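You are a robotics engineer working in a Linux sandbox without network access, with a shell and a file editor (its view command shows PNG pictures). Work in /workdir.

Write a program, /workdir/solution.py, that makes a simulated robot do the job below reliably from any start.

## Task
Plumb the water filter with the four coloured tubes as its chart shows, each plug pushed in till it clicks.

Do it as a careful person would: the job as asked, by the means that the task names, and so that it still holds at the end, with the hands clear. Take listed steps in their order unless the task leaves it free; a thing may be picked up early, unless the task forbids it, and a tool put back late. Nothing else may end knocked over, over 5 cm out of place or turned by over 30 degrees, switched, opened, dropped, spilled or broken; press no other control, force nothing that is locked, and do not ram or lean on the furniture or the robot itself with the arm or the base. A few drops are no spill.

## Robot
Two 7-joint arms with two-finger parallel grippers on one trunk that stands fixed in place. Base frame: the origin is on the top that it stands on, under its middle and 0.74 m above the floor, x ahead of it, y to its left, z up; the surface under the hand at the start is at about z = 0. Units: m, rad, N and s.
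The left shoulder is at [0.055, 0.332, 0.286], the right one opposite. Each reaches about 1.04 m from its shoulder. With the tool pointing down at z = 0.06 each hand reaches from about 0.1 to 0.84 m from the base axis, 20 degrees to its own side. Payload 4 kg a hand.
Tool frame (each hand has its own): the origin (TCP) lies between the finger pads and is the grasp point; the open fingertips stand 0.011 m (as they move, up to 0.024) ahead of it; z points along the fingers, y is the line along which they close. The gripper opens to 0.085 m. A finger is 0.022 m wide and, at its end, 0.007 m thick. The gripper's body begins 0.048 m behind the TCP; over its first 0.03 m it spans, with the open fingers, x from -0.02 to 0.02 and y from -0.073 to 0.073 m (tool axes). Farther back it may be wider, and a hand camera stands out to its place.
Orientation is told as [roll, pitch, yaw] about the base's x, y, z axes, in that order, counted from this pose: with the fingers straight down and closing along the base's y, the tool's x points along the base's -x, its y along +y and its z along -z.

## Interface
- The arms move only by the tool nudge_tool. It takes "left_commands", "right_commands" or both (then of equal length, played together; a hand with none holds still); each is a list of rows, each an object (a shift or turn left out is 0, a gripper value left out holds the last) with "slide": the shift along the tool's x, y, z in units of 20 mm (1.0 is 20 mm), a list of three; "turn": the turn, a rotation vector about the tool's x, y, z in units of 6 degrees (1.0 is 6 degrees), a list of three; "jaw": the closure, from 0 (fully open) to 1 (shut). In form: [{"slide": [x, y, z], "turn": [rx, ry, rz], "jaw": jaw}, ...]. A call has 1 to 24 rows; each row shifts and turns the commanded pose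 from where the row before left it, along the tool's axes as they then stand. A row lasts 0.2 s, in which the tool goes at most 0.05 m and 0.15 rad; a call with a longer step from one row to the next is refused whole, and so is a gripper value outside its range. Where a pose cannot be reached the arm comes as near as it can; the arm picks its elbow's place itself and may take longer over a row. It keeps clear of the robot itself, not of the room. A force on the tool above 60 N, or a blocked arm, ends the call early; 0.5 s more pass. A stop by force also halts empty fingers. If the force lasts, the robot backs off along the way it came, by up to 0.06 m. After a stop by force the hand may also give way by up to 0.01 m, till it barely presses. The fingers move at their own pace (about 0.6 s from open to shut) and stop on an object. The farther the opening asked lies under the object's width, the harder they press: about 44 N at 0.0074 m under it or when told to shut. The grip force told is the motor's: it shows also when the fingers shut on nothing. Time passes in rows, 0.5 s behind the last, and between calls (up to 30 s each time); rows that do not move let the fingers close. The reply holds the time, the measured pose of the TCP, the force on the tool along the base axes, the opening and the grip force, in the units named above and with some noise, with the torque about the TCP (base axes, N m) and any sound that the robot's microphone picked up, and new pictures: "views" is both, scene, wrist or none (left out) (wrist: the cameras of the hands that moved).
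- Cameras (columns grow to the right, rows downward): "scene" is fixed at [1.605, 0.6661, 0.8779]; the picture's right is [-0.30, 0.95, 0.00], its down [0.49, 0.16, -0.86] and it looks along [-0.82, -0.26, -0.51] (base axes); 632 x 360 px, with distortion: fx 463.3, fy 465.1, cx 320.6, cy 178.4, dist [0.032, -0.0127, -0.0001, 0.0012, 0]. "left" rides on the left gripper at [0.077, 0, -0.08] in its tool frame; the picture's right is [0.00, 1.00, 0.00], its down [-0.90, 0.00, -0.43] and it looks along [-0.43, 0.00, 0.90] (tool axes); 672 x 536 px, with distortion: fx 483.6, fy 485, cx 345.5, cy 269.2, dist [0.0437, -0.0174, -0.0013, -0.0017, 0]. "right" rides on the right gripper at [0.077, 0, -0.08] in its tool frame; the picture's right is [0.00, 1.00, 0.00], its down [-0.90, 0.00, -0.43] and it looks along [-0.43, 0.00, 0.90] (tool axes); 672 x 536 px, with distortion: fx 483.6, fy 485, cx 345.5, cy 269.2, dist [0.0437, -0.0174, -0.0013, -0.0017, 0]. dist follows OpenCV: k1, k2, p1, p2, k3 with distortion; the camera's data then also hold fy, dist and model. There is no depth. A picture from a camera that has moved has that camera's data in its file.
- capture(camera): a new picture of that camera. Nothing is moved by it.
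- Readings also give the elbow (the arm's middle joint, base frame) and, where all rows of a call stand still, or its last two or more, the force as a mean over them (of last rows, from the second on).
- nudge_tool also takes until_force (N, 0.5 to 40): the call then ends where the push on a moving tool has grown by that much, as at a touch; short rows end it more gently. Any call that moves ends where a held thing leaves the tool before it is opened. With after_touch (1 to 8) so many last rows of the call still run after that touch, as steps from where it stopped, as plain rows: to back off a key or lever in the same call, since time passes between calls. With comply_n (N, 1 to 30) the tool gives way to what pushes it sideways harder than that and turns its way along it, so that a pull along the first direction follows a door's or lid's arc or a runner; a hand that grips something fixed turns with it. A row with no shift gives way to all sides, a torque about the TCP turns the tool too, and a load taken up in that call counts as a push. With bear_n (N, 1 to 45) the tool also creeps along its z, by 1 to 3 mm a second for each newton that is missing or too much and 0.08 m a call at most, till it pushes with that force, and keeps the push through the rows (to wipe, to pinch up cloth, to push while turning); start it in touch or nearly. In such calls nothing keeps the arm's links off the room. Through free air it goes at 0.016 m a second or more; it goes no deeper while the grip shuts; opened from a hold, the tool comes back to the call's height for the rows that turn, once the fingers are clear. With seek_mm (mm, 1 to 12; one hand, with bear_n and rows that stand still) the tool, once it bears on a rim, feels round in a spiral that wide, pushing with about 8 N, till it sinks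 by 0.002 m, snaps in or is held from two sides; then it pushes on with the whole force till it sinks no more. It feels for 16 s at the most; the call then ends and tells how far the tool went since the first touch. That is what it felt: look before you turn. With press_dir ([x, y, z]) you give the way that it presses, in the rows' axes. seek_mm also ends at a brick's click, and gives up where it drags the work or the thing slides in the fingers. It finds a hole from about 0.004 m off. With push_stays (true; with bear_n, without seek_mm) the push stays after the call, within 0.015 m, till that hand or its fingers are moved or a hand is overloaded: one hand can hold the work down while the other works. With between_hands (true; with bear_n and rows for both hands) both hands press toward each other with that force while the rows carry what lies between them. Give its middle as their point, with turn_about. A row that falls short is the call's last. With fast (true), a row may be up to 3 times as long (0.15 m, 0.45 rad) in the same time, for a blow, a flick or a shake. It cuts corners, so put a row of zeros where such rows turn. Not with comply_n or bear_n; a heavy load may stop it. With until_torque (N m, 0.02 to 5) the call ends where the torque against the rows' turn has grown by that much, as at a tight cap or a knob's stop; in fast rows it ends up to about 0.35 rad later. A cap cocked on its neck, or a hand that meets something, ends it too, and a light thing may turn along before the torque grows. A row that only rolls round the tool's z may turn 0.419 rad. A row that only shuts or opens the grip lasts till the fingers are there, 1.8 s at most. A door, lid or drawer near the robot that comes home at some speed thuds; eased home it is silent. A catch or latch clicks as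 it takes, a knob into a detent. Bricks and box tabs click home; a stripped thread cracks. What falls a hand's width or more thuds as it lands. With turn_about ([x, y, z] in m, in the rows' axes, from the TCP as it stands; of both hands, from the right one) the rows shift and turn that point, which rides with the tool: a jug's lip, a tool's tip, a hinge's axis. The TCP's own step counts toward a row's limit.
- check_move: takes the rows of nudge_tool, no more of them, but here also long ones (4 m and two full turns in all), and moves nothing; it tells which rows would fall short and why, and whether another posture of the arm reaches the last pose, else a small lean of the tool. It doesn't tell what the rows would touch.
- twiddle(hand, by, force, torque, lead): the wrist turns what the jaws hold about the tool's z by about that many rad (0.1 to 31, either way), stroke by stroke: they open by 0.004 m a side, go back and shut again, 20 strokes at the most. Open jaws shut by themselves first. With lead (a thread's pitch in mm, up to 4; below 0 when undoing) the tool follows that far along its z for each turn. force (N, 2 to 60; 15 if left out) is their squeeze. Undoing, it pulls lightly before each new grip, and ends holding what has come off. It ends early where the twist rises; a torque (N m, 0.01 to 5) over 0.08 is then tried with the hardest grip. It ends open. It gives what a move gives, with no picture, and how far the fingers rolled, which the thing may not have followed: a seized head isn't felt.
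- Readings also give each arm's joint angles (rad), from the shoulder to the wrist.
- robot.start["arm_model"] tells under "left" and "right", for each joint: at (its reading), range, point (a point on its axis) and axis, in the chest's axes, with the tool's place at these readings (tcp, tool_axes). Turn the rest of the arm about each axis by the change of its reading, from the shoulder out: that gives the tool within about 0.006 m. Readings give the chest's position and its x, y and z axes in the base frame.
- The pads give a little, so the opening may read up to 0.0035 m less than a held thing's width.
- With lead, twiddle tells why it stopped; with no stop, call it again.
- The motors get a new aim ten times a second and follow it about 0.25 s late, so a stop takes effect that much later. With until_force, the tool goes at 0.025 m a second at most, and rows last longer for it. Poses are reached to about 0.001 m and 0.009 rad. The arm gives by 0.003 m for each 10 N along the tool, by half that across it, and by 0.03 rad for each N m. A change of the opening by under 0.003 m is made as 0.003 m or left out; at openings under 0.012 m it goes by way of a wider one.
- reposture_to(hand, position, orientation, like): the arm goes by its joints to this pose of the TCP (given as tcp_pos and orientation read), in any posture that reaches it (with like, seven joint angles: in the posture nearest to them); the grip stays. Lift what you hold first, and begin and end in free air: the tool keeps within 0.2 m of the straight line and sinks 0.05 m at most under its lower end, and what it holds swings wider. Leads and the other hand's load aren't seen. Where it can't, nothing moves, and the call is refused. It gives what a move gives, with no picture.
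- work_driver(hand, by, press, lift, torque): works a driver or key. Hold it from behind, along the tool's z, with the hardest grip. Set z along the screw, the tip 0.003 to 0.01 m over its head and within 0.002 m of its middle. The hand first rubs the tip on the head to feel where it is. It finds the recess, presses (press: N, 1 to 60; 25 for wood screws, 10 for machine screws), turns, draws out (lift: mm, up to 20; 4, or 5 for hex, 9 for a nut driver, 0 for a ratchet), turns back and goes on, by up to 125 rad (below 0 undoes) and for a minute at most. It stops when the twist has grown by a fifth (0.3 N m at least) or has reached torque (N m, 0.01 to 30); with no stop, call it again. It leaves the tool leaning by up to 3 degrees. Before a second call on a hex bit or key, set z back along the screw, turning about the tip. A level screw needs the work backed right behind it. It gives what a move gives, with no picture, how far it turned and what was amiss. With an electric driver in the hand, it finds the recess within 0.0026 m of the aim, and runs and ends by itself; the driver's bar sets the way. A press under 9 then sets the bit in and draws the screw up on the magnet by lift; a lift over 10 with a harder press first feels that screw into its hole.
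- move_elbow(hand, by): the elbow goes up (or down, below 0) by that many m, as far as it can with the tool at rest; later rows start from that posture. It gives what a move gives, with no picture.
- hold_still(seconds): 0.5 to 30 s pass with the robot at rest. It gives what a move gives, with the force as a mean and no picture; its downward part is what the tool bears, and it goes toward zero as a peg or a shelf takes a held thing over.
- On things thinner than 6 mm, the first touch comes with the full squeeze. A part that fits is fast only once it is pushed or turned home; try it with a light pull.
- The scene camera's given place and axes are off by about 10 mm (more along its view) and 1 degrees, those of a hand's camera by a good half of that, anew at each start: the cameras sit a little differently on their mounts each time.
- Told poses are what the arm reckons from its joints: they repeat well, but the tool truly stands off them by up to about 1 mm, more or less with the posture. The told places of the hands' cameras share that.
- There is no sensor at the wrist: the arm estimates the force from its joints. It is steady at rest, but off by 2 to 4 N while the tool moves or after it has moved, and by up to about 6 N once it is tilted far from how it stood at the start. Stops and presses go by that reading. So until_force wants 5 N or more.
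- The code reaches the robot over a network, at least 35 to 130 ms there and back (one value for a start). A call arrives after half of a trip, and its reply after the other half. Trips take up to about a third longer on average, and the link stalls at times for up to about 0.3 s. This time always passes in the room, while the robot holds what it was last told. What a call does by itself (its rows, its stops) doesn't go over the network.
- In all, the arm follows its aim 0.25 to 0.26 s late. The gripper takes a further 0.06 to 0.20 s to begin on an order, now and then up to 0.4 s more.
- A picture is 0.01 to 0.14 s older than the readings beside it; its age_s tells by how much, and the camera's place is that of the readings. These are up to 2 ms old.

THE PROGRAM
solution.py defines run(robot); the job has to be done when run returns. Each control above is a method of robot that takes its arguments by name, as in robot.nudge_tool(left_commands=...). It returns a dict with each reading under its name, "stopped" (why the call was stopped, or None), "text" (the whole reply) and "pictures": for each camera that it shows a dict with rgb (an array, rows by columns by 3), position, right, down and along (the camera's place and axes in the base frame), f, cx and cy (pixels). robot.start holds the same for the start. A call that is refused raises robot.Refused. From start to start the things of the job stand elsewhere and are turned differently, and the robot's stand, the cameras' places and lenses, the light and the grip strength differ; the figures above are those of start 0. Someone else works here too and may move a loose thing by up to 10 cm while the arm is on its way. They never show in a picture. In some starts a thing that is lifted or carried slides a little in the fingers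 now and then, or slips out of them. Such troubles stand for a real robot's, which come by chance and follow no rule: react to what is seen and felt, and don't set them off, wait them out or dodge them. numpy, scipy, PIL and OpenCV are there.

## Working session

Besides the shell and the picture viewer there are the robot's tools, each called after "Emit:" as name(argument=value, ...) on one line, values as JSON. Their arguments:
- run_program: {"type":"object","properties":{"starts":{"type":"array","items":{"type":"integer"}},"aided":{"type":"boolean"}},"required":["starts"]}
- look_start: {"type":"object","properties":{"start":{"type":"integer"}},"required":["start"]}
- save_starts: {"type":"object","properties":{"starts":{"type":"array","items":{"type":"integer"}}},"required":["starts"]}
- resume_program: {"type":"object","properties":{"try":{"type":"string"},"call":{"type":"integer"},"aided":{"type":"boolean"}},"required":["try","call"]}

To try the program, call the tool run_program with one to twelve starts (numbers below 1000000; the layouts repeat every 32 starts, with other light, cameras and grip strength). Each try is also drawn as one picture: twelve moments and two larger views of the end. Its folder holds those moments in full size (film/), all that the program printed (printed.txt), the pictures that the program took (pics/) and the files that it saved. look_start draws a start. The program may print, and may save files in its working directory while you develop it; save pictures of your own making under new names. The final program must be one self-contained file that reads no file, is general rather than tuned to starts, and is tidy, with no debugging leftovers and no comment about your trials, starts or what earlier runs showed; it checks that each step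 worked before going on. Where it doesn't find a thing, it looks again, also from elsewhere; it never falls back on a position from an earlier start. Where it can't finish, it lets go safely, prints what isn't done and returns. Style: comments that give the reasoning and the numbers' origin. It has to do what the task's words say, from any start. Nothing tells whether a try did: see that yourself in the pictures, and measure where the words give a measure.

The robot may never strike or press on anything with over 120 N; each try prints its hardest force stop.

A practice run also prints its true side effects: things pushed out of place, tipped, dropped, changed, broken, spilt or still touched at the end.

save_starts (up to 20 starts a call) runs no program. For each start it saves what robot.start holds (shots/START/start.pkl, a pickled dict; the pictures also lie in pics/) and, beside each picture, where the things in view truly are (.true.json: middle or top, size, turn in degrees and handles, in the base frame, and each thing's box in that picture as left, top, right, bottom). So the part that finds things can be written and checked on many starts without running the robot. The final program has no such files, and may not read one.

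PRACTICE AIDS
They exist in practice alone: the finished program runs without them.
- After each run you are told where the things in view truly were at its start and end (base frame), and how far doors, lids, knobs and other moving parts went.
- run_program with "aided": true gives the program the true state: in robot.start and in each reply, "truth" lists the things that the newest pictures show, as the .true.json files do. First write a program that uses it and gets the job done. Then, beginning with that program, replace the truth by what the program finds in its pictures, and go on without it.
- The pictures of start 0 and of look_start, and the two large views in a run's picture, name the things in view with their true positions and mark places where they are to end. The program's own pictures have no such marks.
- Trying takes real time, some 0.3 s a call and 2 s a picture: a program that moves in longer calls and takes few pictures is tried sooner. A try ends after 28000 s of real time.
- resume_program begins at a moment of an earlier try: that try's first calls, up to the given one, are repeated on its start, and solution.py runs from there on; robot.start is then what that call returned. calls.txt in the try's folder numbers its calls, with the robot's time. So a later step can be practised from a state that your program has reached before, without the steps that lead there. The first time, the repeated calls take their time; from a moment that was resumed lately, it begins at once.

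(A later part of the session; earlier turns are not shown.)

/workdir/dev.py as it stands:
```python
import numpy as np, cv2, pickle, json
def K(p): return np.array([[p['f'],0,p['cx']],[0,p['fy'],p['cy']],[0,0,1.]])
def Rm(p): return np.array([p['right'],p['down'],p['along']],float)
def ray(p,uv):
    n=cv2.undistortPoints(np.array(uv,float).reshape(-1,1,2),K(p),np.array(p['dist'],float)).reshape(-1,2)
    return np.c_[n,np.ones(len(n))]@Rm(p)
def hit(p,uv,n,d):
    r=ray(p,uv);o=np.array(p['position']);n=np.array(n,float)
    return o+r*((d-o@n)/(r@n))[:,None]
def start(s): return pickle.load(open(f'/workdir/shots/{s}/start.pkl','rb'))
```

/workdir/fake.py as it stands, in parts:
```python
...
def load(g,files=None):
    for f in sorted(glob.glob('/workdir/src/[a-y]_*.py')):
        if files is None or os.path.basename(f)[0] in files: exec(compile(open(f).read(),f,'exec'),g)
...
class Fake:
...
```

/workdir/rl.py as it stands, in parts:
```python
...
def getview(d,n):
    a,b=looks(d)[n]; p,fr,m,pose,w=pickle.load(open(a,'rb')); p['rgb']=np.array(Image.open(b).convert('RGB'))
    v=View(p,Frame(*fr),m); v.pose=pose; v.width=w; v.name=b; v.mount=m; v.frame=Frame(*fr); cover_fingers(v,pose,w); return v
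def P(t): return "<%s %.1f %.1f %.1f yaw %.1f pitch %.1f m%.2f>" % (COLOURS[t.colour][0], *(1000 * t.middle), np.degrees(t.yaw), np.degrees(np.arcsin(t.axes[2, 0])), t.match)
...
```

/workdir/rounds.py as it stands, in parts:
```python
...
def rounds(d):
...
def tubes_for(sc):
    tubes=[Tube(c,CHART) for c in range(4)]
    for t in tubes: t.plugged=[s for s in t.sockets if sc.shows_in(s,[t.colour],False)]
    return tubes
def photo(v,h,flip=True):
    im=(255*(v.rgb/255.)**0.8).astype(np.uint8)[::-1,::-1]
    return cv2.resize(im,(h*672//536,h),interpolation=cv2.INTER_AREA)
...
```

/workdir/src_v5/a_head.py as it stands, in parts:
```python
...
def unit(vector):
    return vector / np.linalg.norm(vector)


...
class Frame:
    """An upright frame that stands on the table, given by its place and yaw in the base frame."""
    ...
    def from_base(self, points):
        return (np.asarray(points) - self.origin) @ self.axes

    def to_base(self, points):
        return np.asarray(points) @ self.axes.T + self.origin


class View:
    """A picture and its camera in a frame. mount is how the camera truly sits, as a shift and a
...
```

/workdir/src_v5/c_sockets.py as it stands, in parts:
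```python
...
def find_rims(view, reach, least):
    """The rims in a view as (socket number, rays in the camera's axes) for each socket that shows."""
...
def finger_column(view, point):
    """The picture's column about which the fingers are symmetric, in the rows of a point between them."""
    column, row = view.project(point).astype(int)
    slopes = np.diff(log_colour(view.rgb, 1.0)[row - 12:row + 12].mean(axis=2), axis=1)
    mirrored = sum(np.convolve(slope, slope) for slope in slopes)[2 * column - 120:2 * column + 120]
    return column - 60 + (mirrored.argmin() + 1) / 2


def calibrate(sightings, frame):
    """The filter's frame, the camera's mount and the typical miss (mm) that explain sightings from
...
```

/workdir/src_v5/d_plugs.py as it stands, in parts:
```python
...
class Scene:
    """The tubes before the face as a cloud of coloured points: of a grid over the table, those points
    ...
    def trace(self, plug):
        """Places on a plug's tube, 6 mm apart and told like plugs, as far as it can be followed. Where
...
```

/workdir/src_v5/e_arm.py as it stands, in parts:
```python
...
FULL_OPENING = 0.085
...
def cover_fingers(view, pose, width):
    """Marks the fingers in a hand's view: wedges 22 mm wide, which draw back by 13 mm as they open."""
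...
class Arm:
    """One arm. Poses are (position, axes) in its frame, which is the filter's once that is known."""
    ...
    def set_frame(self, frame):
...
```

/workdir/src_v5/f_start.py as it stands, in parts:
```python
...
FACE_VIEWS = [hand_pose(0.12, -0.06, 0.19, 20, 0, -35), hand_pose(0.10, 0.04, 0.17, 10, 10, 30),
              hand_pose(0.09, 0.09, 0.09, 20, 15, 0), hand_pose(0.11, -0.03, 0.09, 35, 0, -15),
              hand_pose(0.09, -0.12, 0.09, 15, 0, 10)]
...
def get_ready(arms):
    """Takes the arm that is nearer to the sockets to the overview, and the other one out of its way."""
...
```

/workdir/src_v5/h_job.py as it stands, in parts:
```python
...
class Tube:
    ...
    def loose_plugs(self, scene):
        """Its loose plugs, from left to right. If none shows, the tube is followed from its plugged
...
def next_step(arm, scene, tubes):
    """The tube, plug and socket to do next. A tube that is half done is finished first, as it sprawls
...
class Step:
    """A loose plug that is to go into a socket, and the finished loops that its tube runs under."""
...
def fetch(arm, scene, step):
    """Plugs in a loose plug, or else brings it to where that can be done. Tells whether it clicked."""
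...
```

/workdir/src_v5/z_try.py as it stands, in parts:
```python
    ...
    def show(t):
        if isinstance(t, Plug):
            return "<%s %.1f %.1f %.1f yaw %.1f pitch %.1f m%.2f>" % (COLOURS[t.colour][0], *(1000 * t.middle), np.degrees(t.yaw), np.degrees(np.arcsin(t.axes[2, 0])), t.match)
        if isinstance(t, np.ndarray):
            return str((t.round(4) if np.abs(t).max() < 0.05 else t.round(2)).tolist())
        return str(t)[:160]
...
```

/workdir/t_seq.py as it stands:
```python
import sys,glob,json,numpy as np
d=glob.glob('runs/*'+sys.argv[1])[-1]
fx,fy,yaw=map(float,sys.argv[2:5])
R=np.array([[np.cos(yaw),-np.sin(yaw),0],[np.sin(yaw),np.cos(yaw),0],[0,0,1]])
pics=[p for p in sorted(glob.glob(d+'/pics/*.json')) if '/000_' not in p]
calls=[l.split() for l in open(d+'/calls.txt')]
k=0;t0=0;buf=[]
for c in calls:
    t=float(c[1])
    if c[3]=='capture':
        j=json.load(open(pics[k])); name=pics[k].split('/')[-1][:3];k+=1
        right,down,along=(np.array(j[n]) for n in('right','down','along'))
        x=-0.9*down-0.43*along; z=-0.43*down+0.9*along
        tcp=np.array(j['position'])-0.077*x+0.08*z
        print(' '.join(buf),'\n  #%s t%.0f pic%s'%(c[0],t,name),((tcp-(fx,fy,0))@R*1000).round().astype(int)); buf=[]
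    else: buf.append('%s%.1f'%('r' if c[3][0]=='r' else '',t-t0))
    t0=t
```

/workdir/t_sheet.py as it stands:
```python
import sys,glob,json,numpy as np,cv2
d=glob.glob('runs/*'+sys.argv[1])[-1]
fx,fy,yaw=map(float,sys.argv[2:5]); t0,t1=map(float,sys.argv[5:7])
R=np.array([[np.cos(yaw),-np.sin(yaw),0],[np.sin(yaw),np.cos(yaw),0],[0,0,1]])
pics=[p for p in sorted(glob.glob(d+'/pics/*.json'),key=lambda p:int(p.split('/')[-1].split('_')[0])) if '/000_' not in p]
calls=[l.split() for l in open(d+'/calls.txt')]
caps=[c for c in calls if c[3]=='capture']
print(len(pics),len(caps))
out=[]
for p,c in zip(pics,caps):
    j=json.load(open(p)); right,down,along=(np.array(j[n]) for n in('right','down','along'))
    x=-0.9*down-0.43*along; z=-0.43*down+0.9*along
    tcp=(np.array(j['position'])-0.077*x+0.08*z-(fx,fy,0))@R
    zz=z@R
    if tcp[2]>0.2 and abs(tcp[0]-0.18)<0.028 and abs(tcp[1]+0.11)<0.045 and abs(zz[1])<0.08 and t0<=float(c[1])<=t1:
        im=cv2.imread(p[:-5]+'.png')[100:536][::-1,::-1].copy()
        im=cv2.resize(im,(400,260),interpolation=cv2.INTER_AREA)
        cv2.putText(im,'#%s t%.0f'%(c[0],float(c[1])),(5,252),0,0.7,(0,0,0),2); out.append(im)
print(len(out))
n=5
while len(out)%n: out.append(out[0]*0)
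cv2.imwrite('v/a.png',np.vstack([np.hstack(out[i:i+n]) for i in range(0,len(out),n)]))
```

View /workdir/v/a.png

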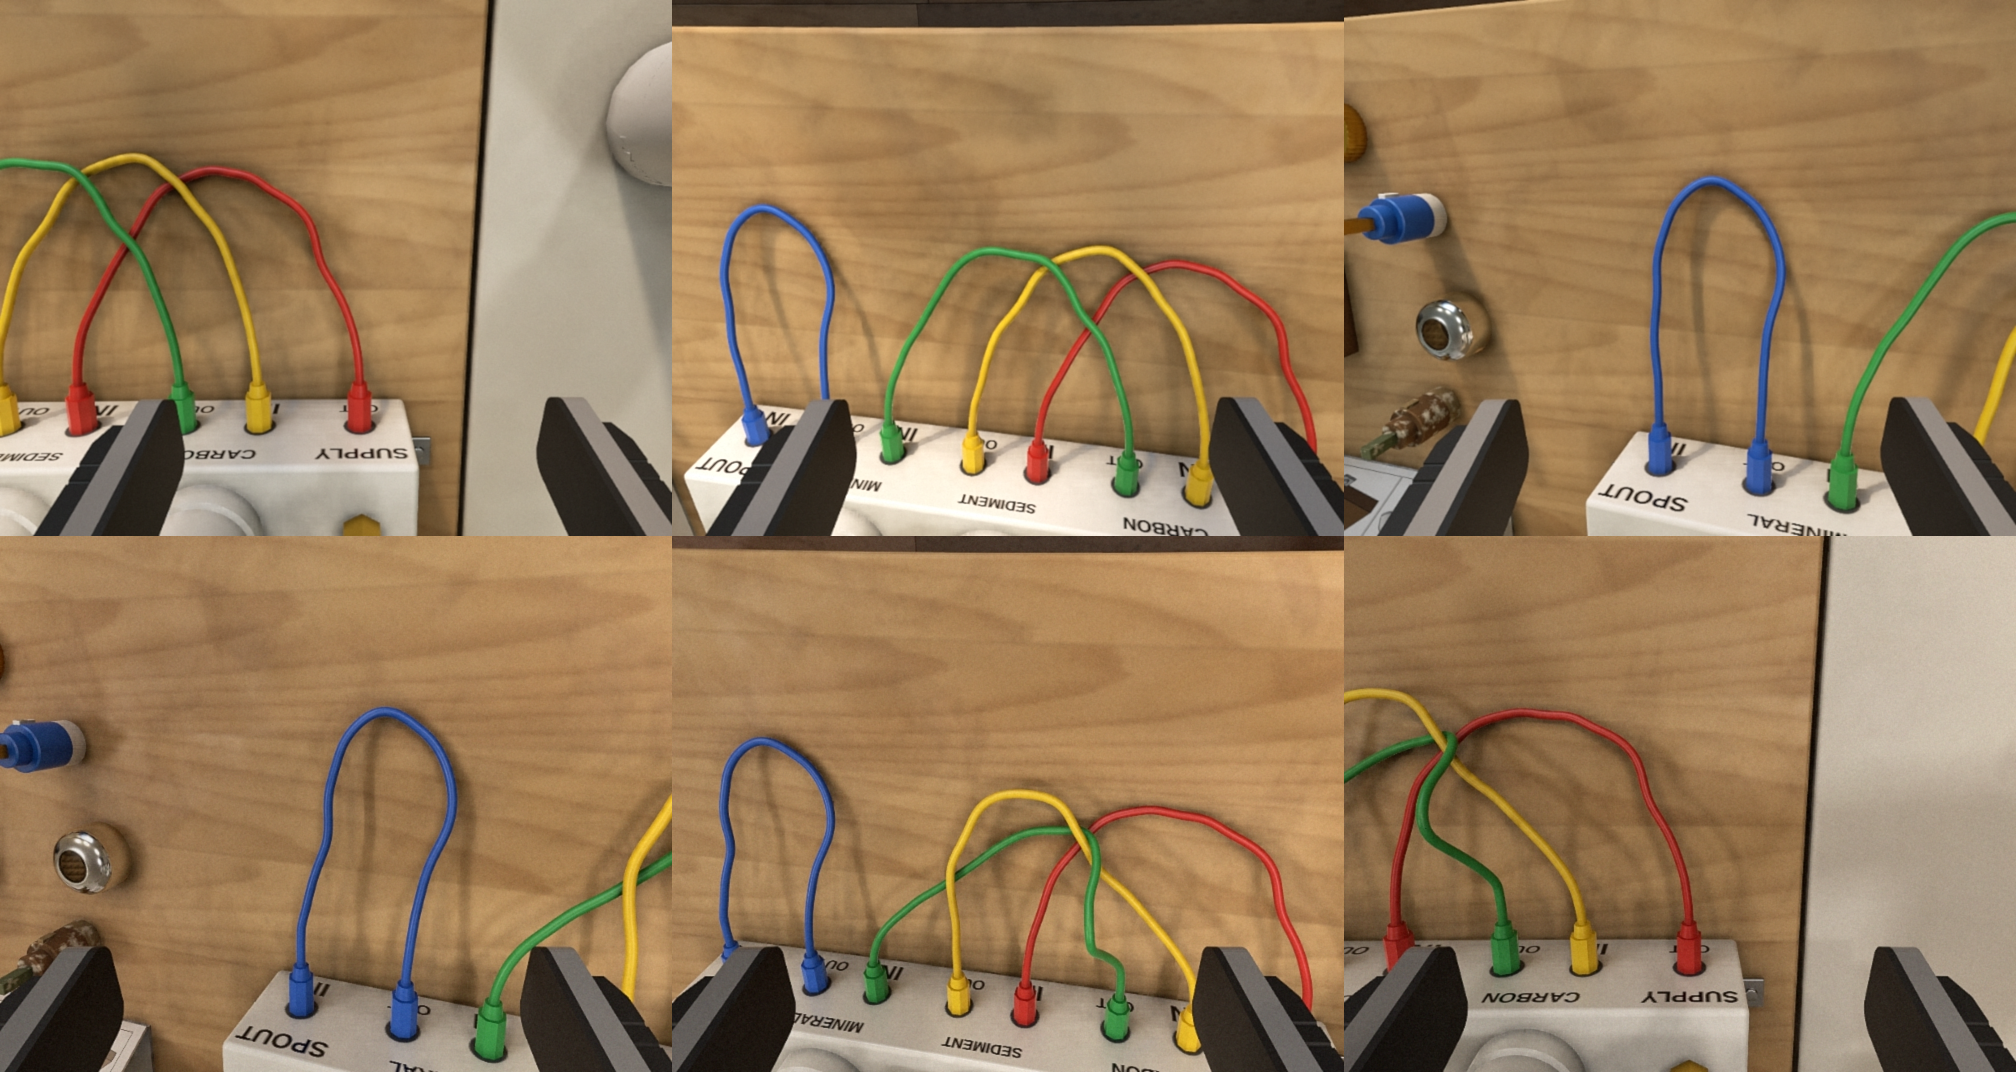

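```bash
cd /workdir && grep -h "CAL" runs/051_start277/printed.txt | tail -1; cat rounds.py | head -50; cat t_dec.py; cat src/z_try.py
```

```text
# python rounds.py tag t1 t2 ... : cloud and photos of the rounds that begin at these times
from t_scene import *
def rounds(d):
    out=[]; ls=[]
    for l in open(d+'/log.txt'):
        if 'LOOK' in l:
            ls.append(int(l.split()[1]))
            if out: out[-1][2].append(ls[-1])
        if l.startswith('==='):
            if out: del out[-1][2][-len(SURVEY):]
            out.append((float(l.split()[2]),ls[-len(SURVEY):],[]))
    return out
CHART=[0,1,2,0,1,2,3,3]
def tubes_for(sc):
    tubes=[Tube(c,CHART) for c in range(4)]
    for t in tubes: t.plugged=[s for s in t.sockets if sc.shows_in(s,[t.colour],False)]
    return tubes
def photo(v,h,flip=True):
    im=(255*(v.rgb/255.)**0.8).astype(np.uint8)[::-1,::-1]
    return cv2.resize(im,(h*672//536,h),interpolation=cv2.INTER_AREA)
if __name__=='__main__':
    d=rundir(sys.argv[1]); R=rounds(d); rows=[]
    for t in sys.argv[2:]:
        _,ns,after=min(R,key=lambda r:abs(r[0]-float(t))); vs=[getview(d,n) for n in ns]
        sc=Scene(vs); pl=[p for t_ in tubes_for(sc) if not t_.done for p in t_.loose_plugs(sc)]
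        im=show(sc,pl,[sc.trace(p) for p in pl if p.match>0.8],1250)[:370,110:930]
        ps=[photo(vs[2],370)]+[photo(getview(d,n),370) for n in after[:1]]; ps+=[ps[0]*0]*(2-len(ps))
        rows.append(np.hstack([im]+ps)); print(t,ns,after,len(sc.points))
    Image.fromarray(np.vstack(rows)).save('v/a.png')
# offline decisions on a saved round: python t_dec.py TAG t ...
from rounds import *
import fake
exec(open('src/z_try.py').read().split('def spy')[0].replace('''    with open("log.txt", "a") as f:\n        f.write(''','    (str(things[:1]).count("  loose") or not things) or print(('). replace(' + "\\n")','))'),fake.__dict__)
class Done(Exception): pass
def setup(tag,t):
    d=rundir(tag); _,ns,after=min(rounds(d),key=lambda r:abs(r[0]-float(t))); vs=[getview(d,n) for n in ns]
    r=Fake(int(tag.split('start')[-1])%32); r.st['text']=''; r.st['stopped']=None; r.frame=vs[0].frame
    arms=[Arm(r,x) for x in('left','right')]; [a.set_frame(r.frame) for a in arms]; arm=get_ready(arms); arm.doubt=0
    return d,arm,Scene(vs),[getview(d,n) for n in after]
def stop(*a): raise Done()
if __name__=='__main__':
  tag=None
  for t in sys.argv[1:]:
    if 'start' in t: tag=t; continue
    t,_,rr=t.partition(':')
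    d,arm,sc,after=setup(tag,t); t0=time.time(); tubes=tubes_for(sc)
    for x in tubes: x.rounds=int(rr or 0)
    tube,plug,socket=next_step(arm,sc,tubes); print('==>',tag,t,P(plug),socket,'%.1f s'%(time.time()-t0))
    fake.look_closer=lambda a,s,p,g:p; fake.hover=lambda a,g:(after or sc.views)[0]; fake.take=stop; fake.plug_in=stop
    try: fetch(arm,sc,Step(sc,tubes,tube,plug,socket))
    except Done: pass
    except Trouble as e: print('TROUBLE',e)
    print('%.1f s'%(time.time()-t0))


def log(*things):
    def show(t):
        if isinstance(t, Plug):
            return "<%s %.1f %.1f %.1f yaw %.1f pitch %.1f m%.2f>" % (COLOURS[t.colour][0], *(1000 * t.middle), np.degrees(t.yaw), np.degrees(np.arcsin(t.axes[2, 0])), t.match)
        if isinstance(t, np.ndarray):
            return str((t.round(4) if np.abs(t).max() < 0.05 else t.round(2)).tolist())
        return str(t)[:160]
    with open("log.txt", "a") as f:
        f.write(" ".join(show(t) for t in things) + "\n")


def spy():
    import pickle
    note, look, play, reposture = Arm.call, Arm.look, Arm.play, Arm.reposture
    state = {"n": 0, "what": ""}

    def noting(arm, control, **k):
        out = note(arm, control, **k)
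        reply = arm.reading
        state["n"] += 1
        p, A = arm.pose
        log("   .", state["n"], "t%.0f" % reply["clock"], state["what"], "p", (1000 * p).round(1).tolist(), "off", (1000 * (p - arm.aim[0])).round(1).tolist(),
            np.degrees(turn_vector(A @ arm.aim[1].T)).round(1).tolist(), "F", arm.force.round(1).tolist(), "w", arm.width, "q", arm.joints.round(2).tolist(), "room %.3f" % arm.room(arm.joints),
            *[l[:90] for l in reply["text"].splitlines() if l.startswith("heard")], ("STOP " + out[:100]) if out else "")
        return out

    def looking(arm):
        view = look(arm)
        state["n"] += 1
        log("   . %d LOOK" % state["n"])
        pickle.dump(({k: v for k, v in view.picture.items() if k != "rgb"}, arm.frame.numbers, arm.mount, arm.pose, arm.width), open("look%03d.pkl" % state["n"], "wb"))
        return view

    def playing(arm, rows, **o):
        state["what"] = "rows%d%s" % (len(rows), ",".join(o))
        return play(arm, rows, **o)

    def reposturing(arm, *a):
        state["what"] = "repost"
        before = arm.joints
        reposture(arm, *a)
        if np.abs(arm.joints - a[0]).max() > 0.1 or np.abs(arm.joints - before).max() > 0.7:
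            log("JUMP", before, a[0], arm.joints)
    Arm.call, Arm.look, Arm.play, Arm.reposture = noting, looking, playing, reposturing


real_run = run


def run(robot):
    import traceback
    spy()
    try:
        real_run(robot)
    except Exception as e:
        open("log.txt", "a").write(traceback.format_exc())
        print("CRASH", repr(e)[:100])
```

```bash
cd /workdir && read fx fy yaw <<< $(grep -h "^CAL" runs/051_start277/log.txt | tail -1 | cut -d' ' -f2-4); echo $fx $fy $yaw; python3 t_sheet.py start90517 $fx $fy $yaw 0 2700
```

```text
0.50613 -0.48562 3.93095
402 402
70
```

```bash
cd /workdir && sed -i 's/^n=5/out=out[::int(sys.argv[7])]; n=5/' t_sheet.py && python3 t_sheet.py start90517 0.50613 -0.48562 3.93095 0 2700 2
```

```text
402 402
70
```

View /workdir/v/a.png

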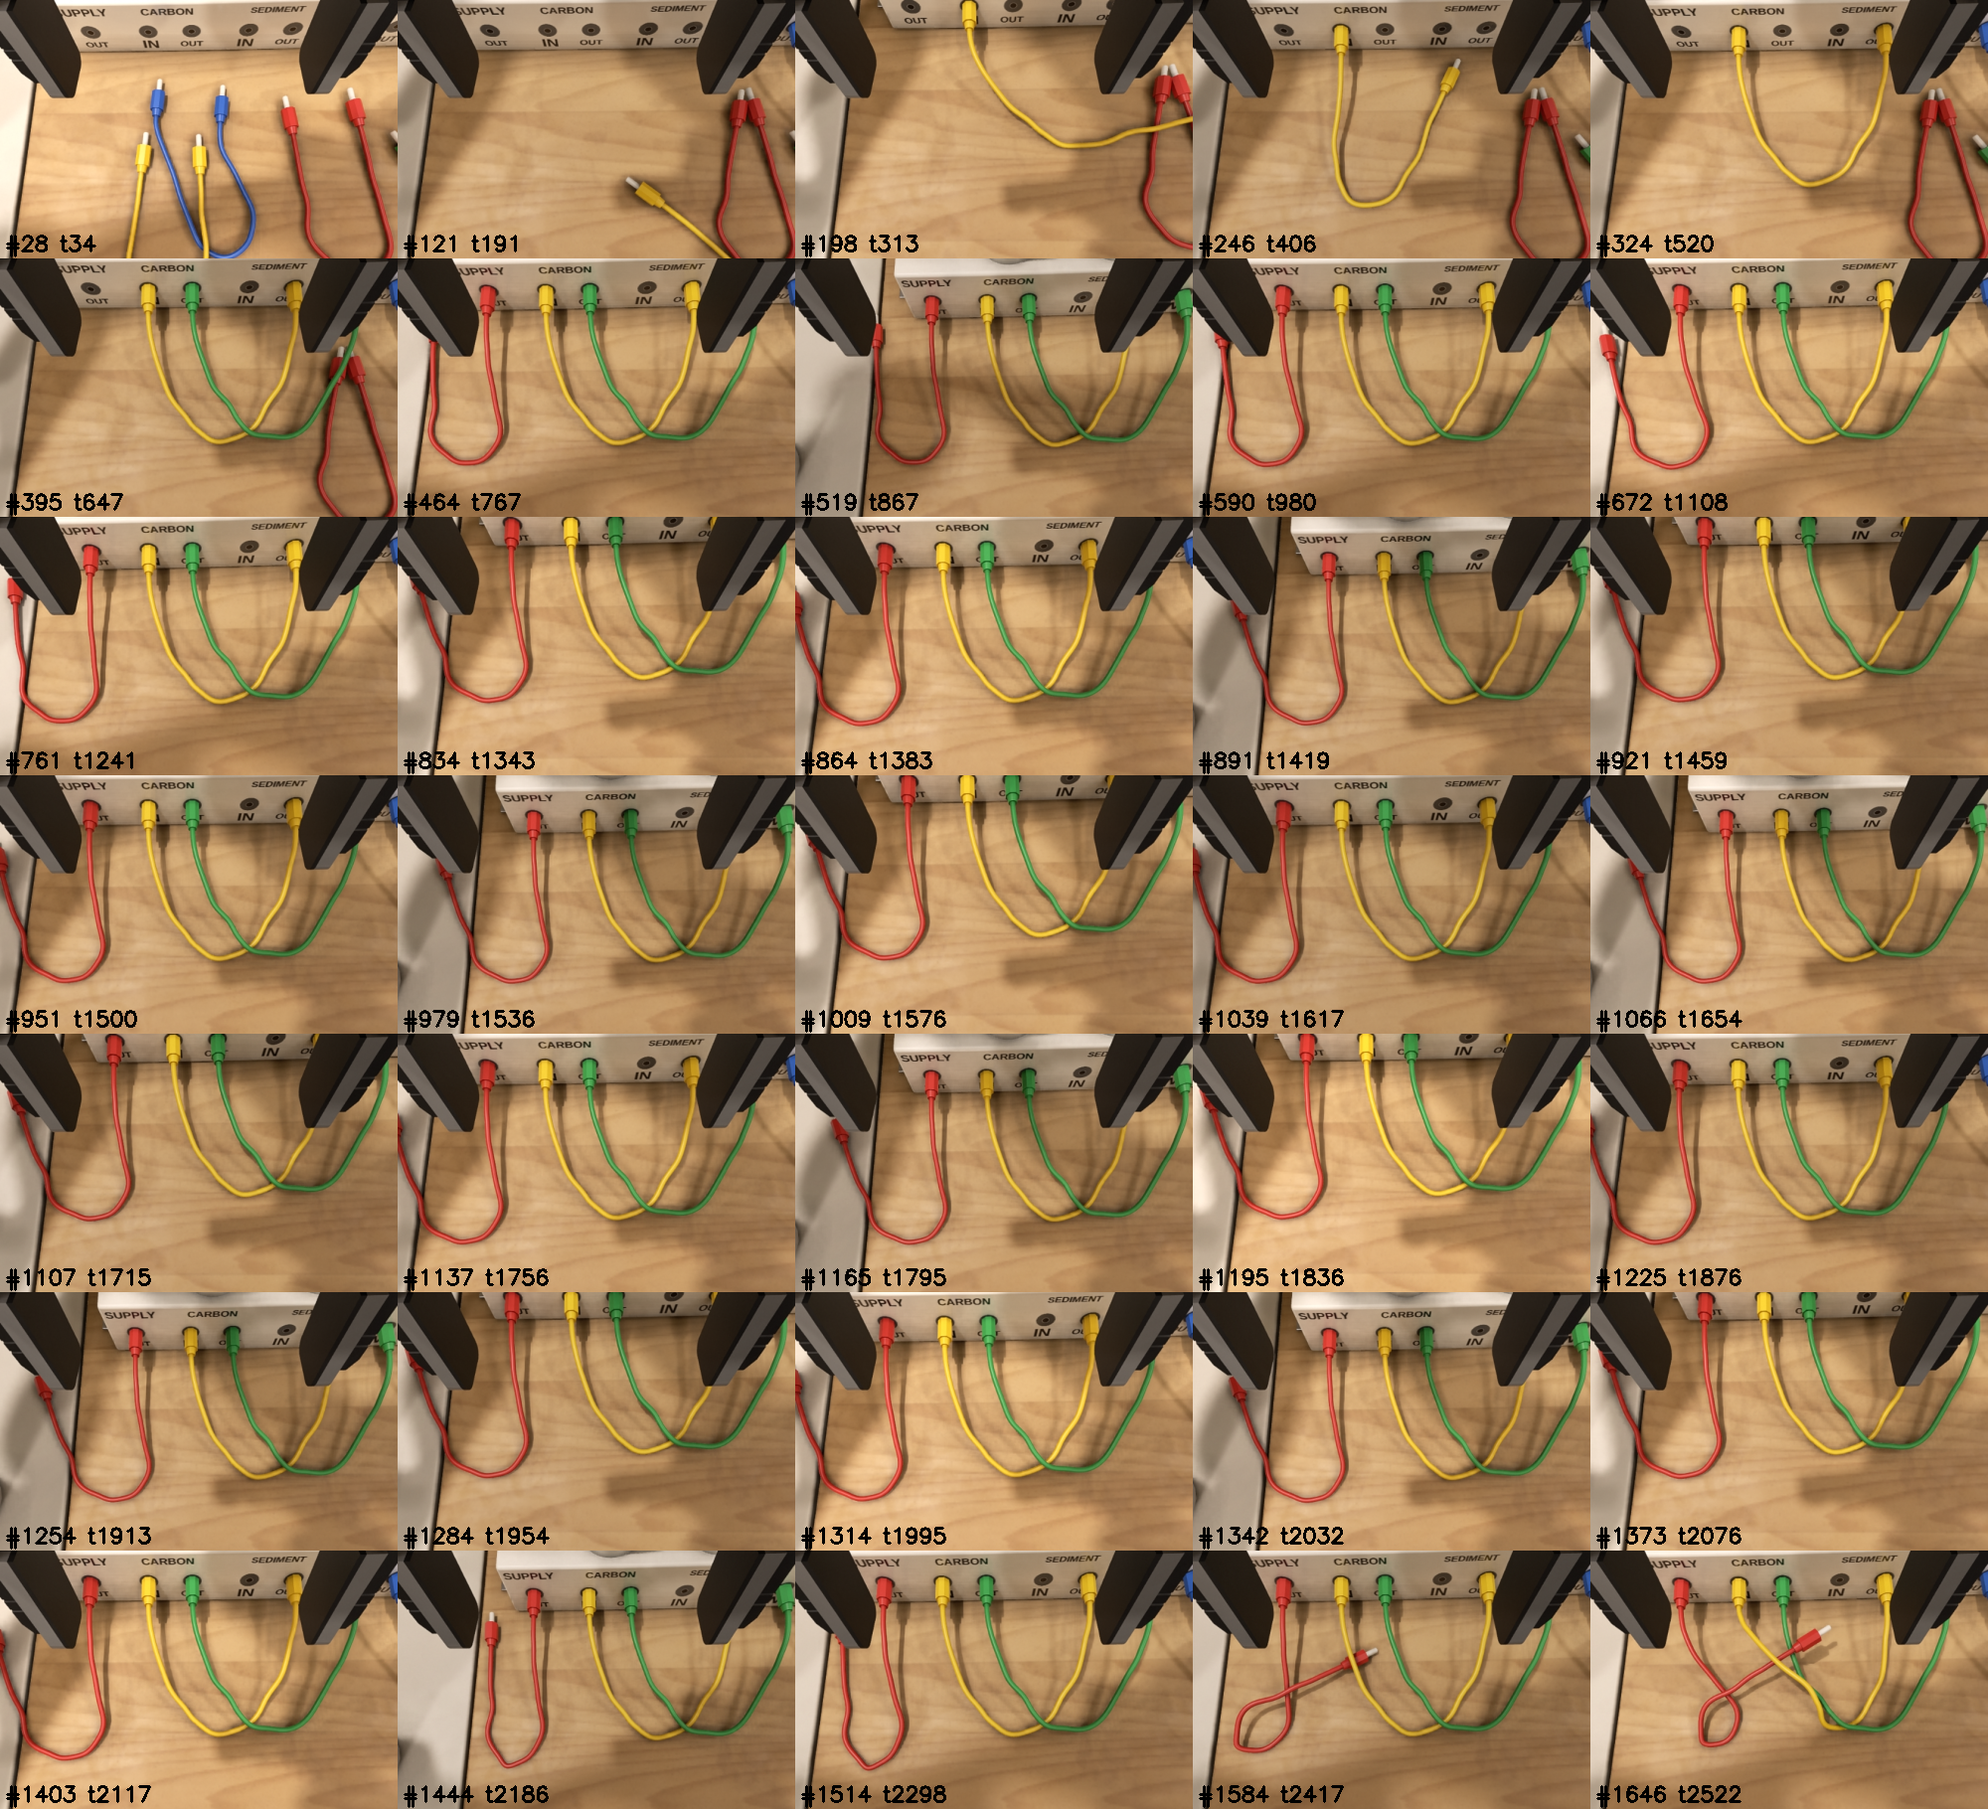

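```bash
cd /workdir && cat t_scene.py | head -60; cat fake.py | head -60; cat build.sh; python3 t_seq.py start90517 0.50613 -0.48562 3.93095 | paste - - | cut -c1-150 | awk '/#(39[0-9]|4[0-9][0-9]|5[0-5][0-9]) /' | grep -vE ' (2[0-9][0-9])\]' | head -40
```

```text
from rl import *
def show(scene,plugs=(),paths=(),k=2200):
    im=np.full((int(.34*k),int(.78*k),3),225,np.uint8)
    px=lambda p:np.stack([(p[...,1]+.40)*k,p[...,0]*k],-1).astype(np.int32)
    o=np.argsort(scene.points[:,2]); q=px(scene.points[o]); base=np.array([(255,0,0),(230,200,0),(0,170,0),(40,80,255)])[scene.colours[o]]
    c=(base*(1-scene.points[o,2:]*9)).astype(np.uint8)
    for dx in range(4):
        for dy in range(4): im[np.clip(q[:,1]+dx-2,0,im.shape[0]-1),np.clip(q[:,0]+dy-2,0,im.shape[1]-1)]=c
    for p in plugs:
        cv2.polylines(im,[px(p.at(np.array([(-12,8,0),(12,8,0),(29,0,0),(12,-8,0),(-12,-8,0)])/1000))],True,(255,0,255),1)
        cv2.putText(im,'%.2f z%d'%(p.match,1000*p.middle[2]),tuple(px(p.middle)+(22,0)),0,.5,(0,0,0),1)
    for path in paths:
        for h in path: cv2.circle(im,tuple(px(h.middle)),1,(255,255,255),-1)
    return im
if __name__=='__main__':
    d=rundir(sys.argv[1]); ims=[]
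    for a in sys.argv[2:]:
        t=time.time(); sc=Scene([getview(d,int(n)) for n in a.split(',')]); t1=time.time()
        pl=[p for c in range(4) for p in sc.loose_plugs(c)]; t2=time.time()
        print(a,len(sc.points),[sc.colour_in(s) for s in range(8)],'%.1f %.1f'%(t1-t,t2-t1)); ims.append(show(sc,pl,[sc.trace(p) for p in pl],1200))
    ims+=[ims[0]*0]*(len(ims)%2)
    Image.fromarray(np.vstack([np.hstack(ims[i:i+2]) for i in range(0,len(ims),2)])).save('v/a.png')
# kinematic stand-in for the robot, for testing the motion planning offline
import sys,time,os,pickle,glob
import numpy as np
def load(g,files=None):
    for f in sorted(glob.glob('/workdir/src/[a-y]_*.py')):
        if files is None or os.path.basename(f)[0] in files: exec(compile(open(f).read(),f,'exec'),g)
load(globals())
def log(*a): pass
from dev import start
np.set_printoptions(precision=3,suppress=True,linewidth=200)
LOC={**pickle.load(open('/workdir/loc0.pkl','rb')),**pickle.load(open('/workdir/loc1.pkl','rb'))}
TRUE=pickle.load(open('/workdir/trueframes.pkl','rb'))
def frame_for(n): return Frame(*TRUE[n%32])
class Fake:
    class Refused(Exception): pass
    def __init__(s,n):
        s.start=start(n); s.st=dict(s.start); s.frame=frame_for(n)
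        s.k={d:Arm(s,d) for d in('left','right')}; s.f={d:Arm(s,d) for d in('left','right')}
        for a in s.f.values(): a.set_frame(s.frame)
        s.q={d:s.k[d].joints for d in s.k}; s.aim={d:s.k[d].pose for d in s.k}; s.log=[]; s.calls=0; s.reposts=0
    def reply(s):
        s.st=dict(s.st); s.calls+=1
        for d in s.k:
            p,A=s.k[d].chain(s.q[d])[0]
            s.st[d+'_tcp_pos']=list(p); s.st[d+'_orientation']=list(Rotation.from_matrix(A@TOOL_DOWN).as_euler('xyz')); s.st[d+'_joint angles']=list(s.q[d])
        return s.st
    def nudge_tool(s,left_commands=None,right_commands=None,**k):
        d='left' if left_commands else 'right'
        for r in left_commands or right_commands:
            p,A=s.aim[d]; s.aim[d]=(p+A@np.array(r.get('slide',[0,0,0]))*0.02,A@turn(np.array(r.get('turn',[0,0,0]))*np.radians(6)))
            s.q[d]=np.clip(s.k[d].solve(s.q[d],s.aim[d],4)[0],*s.k[d].limits.T); s.log.append(s.f[d].room(s.q[d]))
        return s.reply()
    def reposture_to(s,hand,position,orientation,like):
        s.aim[hand]=(np.array(position),Rotation.from_euler('xyz',orientation).as_matrix()@TOOL_DOWN); s.reposts+=1
        q=s.k[hand].solve(np.array(like),s.aim[hand],5)[0]
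        for t in np.linspace(s.q[hand],q,5): s.log.append(s.f[hand].room(t))
        s.q[hand]=q; return s.reply()
#!/bin/bash
cd /workdir; cat src/[a-y]_*.py ${1:+src/$1} > solution.py
```

```bash
cd /workdir && cat rl.py; cat > fin.py <<'E'
# views of a final-build run: load(TAG, fx, fy, yaw) -> list of (call, time, view, pose)
from rounds import *
import json
def load_final(tag,numbers):
    d=glob.glob('runs/*'+tag)[-1]
    pics=[p for p in sorted(glob.glob(d+'/pics/*.json'),key=lambda p:int(p.split('/')[-1].split('_')[0])) if '/000_' not in p]
    caps=[c for c in (l.split() for l in open(d+'/calls.txt')) if c[3]=='capture']
    items=[(int(c[0]),float(c[1]),p) for p,c in zip(pics,caps) if 'scene' not in p]
    def pic(p):
        j=json.load(open(p)); j={k:(np.array(v) if isinstance(v,list) else v) for k,v in j.items()}
        j['rgb']=np.array(Image.open(p[:-5]+'.png').convert('RGB')); return j
    def pose(j,frame):
        x=unit(-0.9*j['down']-0.43*j['along']); z=unit(-0.43*j['down']+0.9*j['along'])
        return frame.from_base(j['position']-0.077*x+0.08*z),frame.axes.T@np.c_[x,np.cross(z,x),z]
    frame,mount,sight=Frame(*numbers),np.zeros(6),[]
    for n,t,p in items[:9]:
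        j=pic(p); P_=pose(j,frame)
        if min(np.linalg.norm(P_[0]-f[0]) for f in FACE_VIEWS)>0.025: continue
        v=View(j,frame,mount); cover_fingers(v,P_,FULL_OPENING); rims=find_rims(v,0.006 if len(sight)>1 else 0.02,0.6)
        if len(rims)>1:
            pt=P_[0]+0.008*P_[1][:,2]; sight.append((j,rims,frame.to_base(pt),finger_column(v,pt))); frame,mount,miss=calibrate(sight,frame)
    def view(p):
        j=pic(p); v=View(j,frame,mount); v.pose=pose(j,frame); v.frame=frame
        cover_fingers(v,v.pose,FULL_OPENING if v.pose[0][2]>0.19 else 0.024); return v
    R=[]
    high=lambda p:pose({k:np.array(v) for k,v in json.load(open(p)).items()},frame)[0]
    for n,t,p in items[7:]:
        q=high(p)
        if q[2]>0.3: continue
        if q[2]>0.19:
            if not R or R[-1][2] or len(R[-1][1])==5: R.append([t,[],[]])
            R[-1][1].append(p)
        elif R: R[-1][2].append(p)
    return d,frame,R,view
E
cat > t_fin.py <<'E'
from fin import *
import fake
from t_dec import stop,Done
d,frame,R,view=load_final('start90517',(0.50613,-0.48562,3.93095))
print([(round(r[0]),len(r[1]),len(r[2])) for r in R])
rows=[]
for t in sys.argv[1:]:
    t,_,rr=t.partition(':')
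    r=min(R,key=lambda r:abs(r[0]-float(t))); vs=[view(p) for p in r[1]]; after=[view(p) for p in r[2]]
    sc=Scene(vs); tubes=tubes_for(sc)
    for x in tubes: x.rounds=int(rr or 0)
    rb=Fake(90517%32); rb.st['text']=''; rb.st['stopped']=None; rb.frame=frame
    arms=[Arm(rb,x) for x in('left','right')]; [a.set_frame(frame) for a in arms]; arm=get_ready(arms); arm.doubt=0
    pl=[p for t_ in tubes if not t_.done for p in t_.loose_plugs(sc)]
    im=show(sc,pl,[sc.trace(p) for p in pl],1250)[:330,0:760]
    ps=[photo(vs[0] if vs[0].position[1]<vs[-1].position[1] else vs[-1],330)]+[photo(a,330) for a in after[:1]]; ps+=[ps[0]*0]*(2-len(ps)); rows.append(np.hstack([im]+ps))
    print('==',r[0],[np.round(a.pose[0]*1000) for a in after])
    fake.look_closer=lambda a,s,p,g:p; fake.hover=lambda a,g:(after or sc.views)[0]; fake.take=stop; fake.plug_in=stop
    try:
        tube,plug,socket=next_step(arm,sc,tubes); print('==>',P(plug),socket)
        fetch(arm,sc,Step(sc,tubes,tube,plug,socket))
    except Done: pass
    except Trouble as e: print('TROUBLE',e)
Image.fromarray(np.vstack(rows)).save('v/a.png')
E
python3 t_fin.py 645 765:0 980:3 1380:9 2>&1 | grep -v -E "^overview" | cut -c1-900
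```

```text
# loads the looks of a run
from fake import *
from PIL import Image
import re
def rundir(tag):
    return sorted(glob.glob('/workdir/runs/*%s'%tag))[-1]
def looks(d):
    pk=sorted(glob.glob(d+'/look*.pkl')); ps=[p for p in sorted(glob.glob(d+'/pics/*.png'),key=lambda s:int(s.split('/')[-1].split('_')[0])) if '/000_' not in p and 'scene' not in p]
    out={}
    for a,b in zip(sorted(pk,key=lambda s:int(s.split('look')[-1][:-4])),ps[-len(pk):]): out[int(a.split('look')[-1][:-4])]=(a,b)
    return out
def getview(d,n):
    a,b=looks(d)[n]; p,fr,m,pose,w=pickle.load(open(a,'rb')); p['rgb']=np.array(Image.open(b).convert('RGB'))
    v=View(p,Frame(*fr),m); v.pose=pose; v.width=w; v.name=b; v.mount=m; v.frame=Frame(*fr); cover_fingers(v,pose,w); return v
def P(t): return "<%s %.1f %.1f %.1f yaw %.1f pitch %.1f m%.2f>" % (COLOURS[t.colour][0], *(1000 * t.middle), np.degrees(t.yaw), np.degrees(np.arcsin(t.axes[2, 0])), t.match)
def draw(v,plugs,centre=None,half=110,z=3,gamma=0.7):
    c=v.project(plugs[0].middle if centre is None else centre).round().astype(int)
    im=np.pad(v.rgb,((400,400),(400,400),(0,0)))[c[1]+400-half:c[1]+400+half,c[0]+400-half:c[0]+400+half]
    im=cv2.resize((255*(im/255.)**gamma).astype(np.uint8),None,fx=z,fy=z,interpolation=cv2.INTER_CUBIC)
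    for pl,col in zip(plugs,[(255,0,255),(0,255,255),(255,255,255)]*9):
        for part in (BODY,COLLAR,(0.012,0.029,0.00315,0.00315)):
            ang=(np.arange(8)+.5)*np.pi/4 if part is BODY else np.arange(16)*np.pi/8
            for e,r in zip(part[:2],part[2:]):
                q=(v.project(pl.at(np.c_[np.full(len(ang),e),r*np.cos(ang),r*np.sin(ang)]))-c+half+.5)*z
                cv2.polylines(im,[(q*16).astype(np.int32)],True,col,1,cv2.LINE_AA,4)
    return im
def sheet(d,ns,cols=4,scale=0.6,out='v/a.png'):
    from mont import mont
    L=looks(d); 
    from PIL import ImageDraw
    ims=[]
    for n in ns:
        im=Image.open(L[n][1]).convert('RGB'); im=im.resize((int(im.width*scale),int(im.height*scale)),Image.LANCZOS); ImageDraw.Draw(im).text((4,4),str(n),fill=(255,0,255),font_size=20); ims.append(im)
    w,h=ims[0].size; W=Image.new('RGB',(w*cols,h*((len(ims)+cols-1)//cols)))
    for i,im in enumerate(ims): W.paste(im,((i%cols)*w,(i//cols)*h))
    W.save(out)
if __name__=='__main__':
    d=rundir(sys.argv[1]); a,b=int(sys.argv[2]),int(sys.argv[3]); ns=[n for n in looks(d) if a<=n<=b]
    sheet(d,ns,int(sys.argv[4]) if len(sys.argv)>4 else 4,float(sys.argv[5]) if len(sys.argv)>5 else 0.55); print(d,ns)
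[(31, 5, 2), (109, 5, 2), (179, 5, 2), (254, 5, 1), (302, 5, 1), (340, 5, 1), (394, 5, 1), (438, 5, 2), (508, 5, 2), (578, 5, 2), (638, 5, 2), (685, 5, 2), (762, 5, 1), (823, 5, 2), (865, 5, 1), (919, 5, 1), (976, 5, 1), (1039, 5, 1), (1104, 5, 1), (1171, 5, 1), (1237, 5, 1), (1302, 5, 0), (1334, 5, 0), (1354, 5, 0), (1375, 5, 0), (1394, 5, 0), (1413, 5, 0), (1430, 5, 0), (1451, 5, 0), (1470, 5, 0), (1492, 5, 0), (1511, 5, 0), (1530, 5, 0), (1547, 5, 0), (1567, 5, 0), (1586, 5, 0), (1608, 5, 0), (1628, 5, 0), (1648, 5, 1), (1686, 5, 0), (1706, 5, 0), (1726, 5, 0), (1747, 5, 0), (1767, 5, 0), (1789, 5, 0), (1806, 5, 0), (1827, 5, 0), (1847, 5, 0), (1867, 5, 0), (1886, 5, 0), (1906, 5, 0), (1924, 5, 0), (1945, 5, 0), (1964, 5, 0), (1986, 5, 0), (2006, 5, 0), (2026, 5, 0), (2044, 5, 0), (2068, 5, 0), (2087, 5, 0), (2108, 5, 0), (2128, 5, 1), (2182, 5, 2), (2236, 5, 1), (2294, 5, 2), (2355, 
== 638.4 [array([128., 109.,  91.]), array([140., 110.,  93.])]
  rank <r 90.0 101.6 7.3 yaw 13.5 pitch 3.0 m0.89> 0 now 2.00 later 0.00 gap -6.0
==> <r 90.0 101.6 7.3 yaw 13.5 pitch 3.0 m0.89> 0
FREE gap -6.0
handle <r 127.2 109.5 3.0 yaw 9.9 pitch 1.1 m0.00> 0.006 (0, 0, False) sink 1.8 gap 3.5
free place [30.0, 40.0, 0.0] [0.0, 0.0, 0.0] cost 0.050 True
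== 762.4 [array([ 197., -194.,   89.])]
  rank <r 28.3 -296.3 6.0 yaw 3.9 pitch -0.0 m0.98> 3 now 0.00 later 0.00 gap -1000.0
==> <r 28.3 -296.3 6.0 yaw 3.9 pitch -0.0 m0.98> 3
FREE gap -1000.0
handle <r 72.3 -293.6 3.0 yaw 6.9 pitch 0.2 m0.00> 0.006 (-18, 0, False) sink -1.4 gap 1.9
free place [50.02, 42.02, 0.0] [-0.0, -0.0, -15.0] cost 0.181 False
== 975.7 [array([  36., -306.,   92.])]
  rank <r 35.0 -305.0 3.9 yaw 11.7 pitch 0.9 m1.00> 3 now 0.00 later 0.00 gap -1000.0
==> <r 35.0 -305.0 3.9 yaw 11.7 pitch 0.9 m1.00> 3
FREE gap -1000.0
handle <r 83.6 -293.9 4.6 yaw 13.8 pitch -6.5 m0.00> 0.006 (-18, 0, False) sink -1.1 gap 3.9
free place [69.7, 52.7, 0.0] [0.0, -0.0, -15.0] cost 0.151 True
== 1375.1 []
  rank <r 49.8 -340.9 6.3 yaw 20.6 pitch 0.0 m1.00> 3 now 0.00 later 0.00 gap -1000.0
==> <r 49.8 -340.9 6.3 yaw 20.6 pitch 0.0 m1.00> 3
FREE gap -1000.0
handle <r 49.8 -340.9 6.3 yaw 20.6 pitch 0.0 m1.00> 0.016 (18, 0, True) sink 2.0 gap 2.5
free place [130.0, 200.0, 0.0] [0.0, 0.0, 0.0] cost 0.279 False
```

View /workdir/v/a.png

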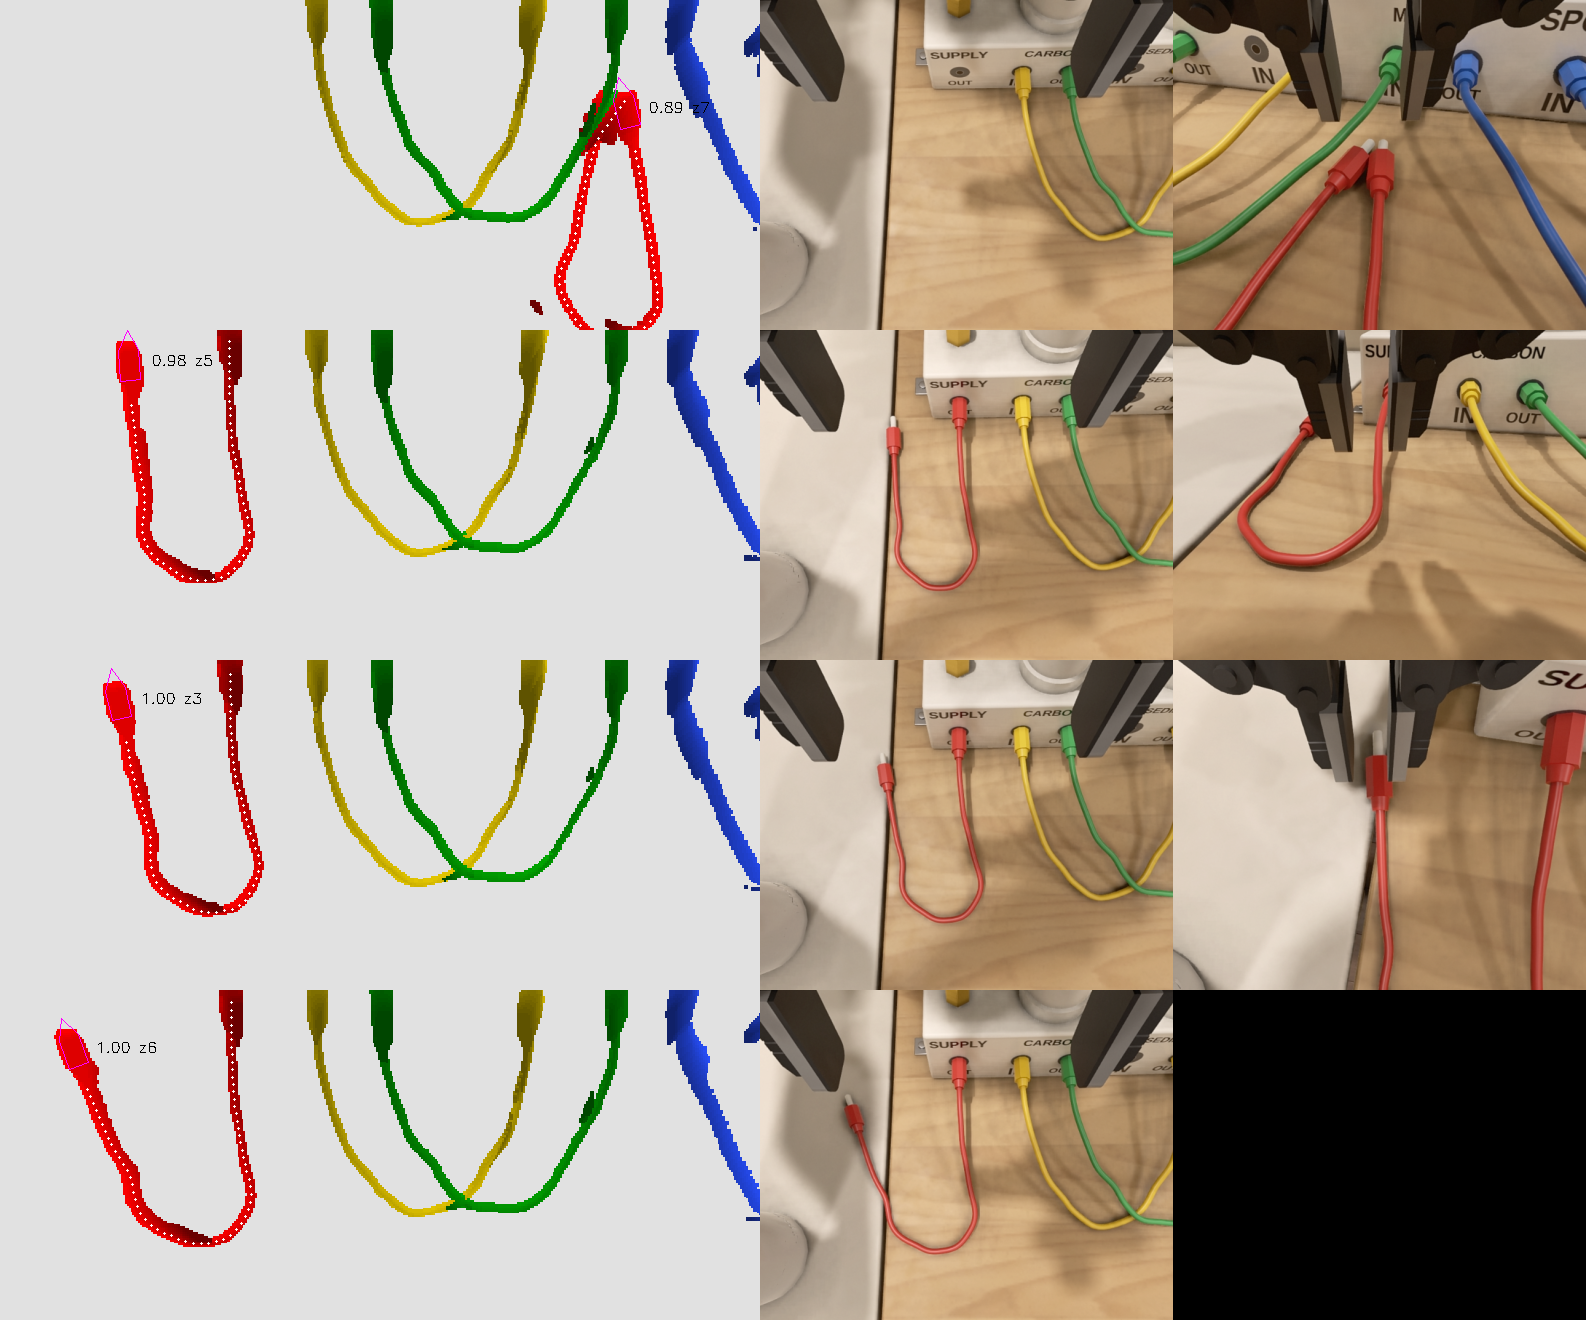

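```bash
cd /workdir && cat > t_hand.py <<'E'
from rounds import *
import multiprocessing as mp
def swept(sc,plug):
    ways=np.array([place.middle-plug.middle for place in sc.trace(plug)]).reshape(-1,3)
    return np.cross(ways[:-1],ways[1:])[:,2].sum()/2, len(ways)
def job(d):
    out=[]
    try: R=rounds(d)
    except Exception: return out
    for t,ns,_ in R[:9]:
        try:
            sc=Scene([getview(d,n) for n in ns])
            for tube in tubes_for(sc):
                if tube.plugged: continue
                pl=tube.loose_plugs(sc)
                out.append((d.split('/')[-1],t,tube.colour,[(p.middle[1],p.yaw,*swept(sc,p),p.middle[0]) for p in pl]))
        except Exception as e: pass
    return out
if __name__=='__main__':
    ds=[os.path.dirname(f) for f in sorted(glob.glob('/workdir/runs/*/log.txt'))][-60:]
    ds=[d for d in ds if glob.glob(d+'/look*.pkl')]
    print(len(ds),ds[0],flush=True)
    with mp.Pool(2) as p: res=sum(p.map(job,ds,1),[])
    pickle.dump(res,open('hand.pkl','wb')); print(len(res))
E
OMP_NUM_THREADS=1 timeout 570 python3 t_hand.py
```

```text
56 /workdir/runs/028_start118
```

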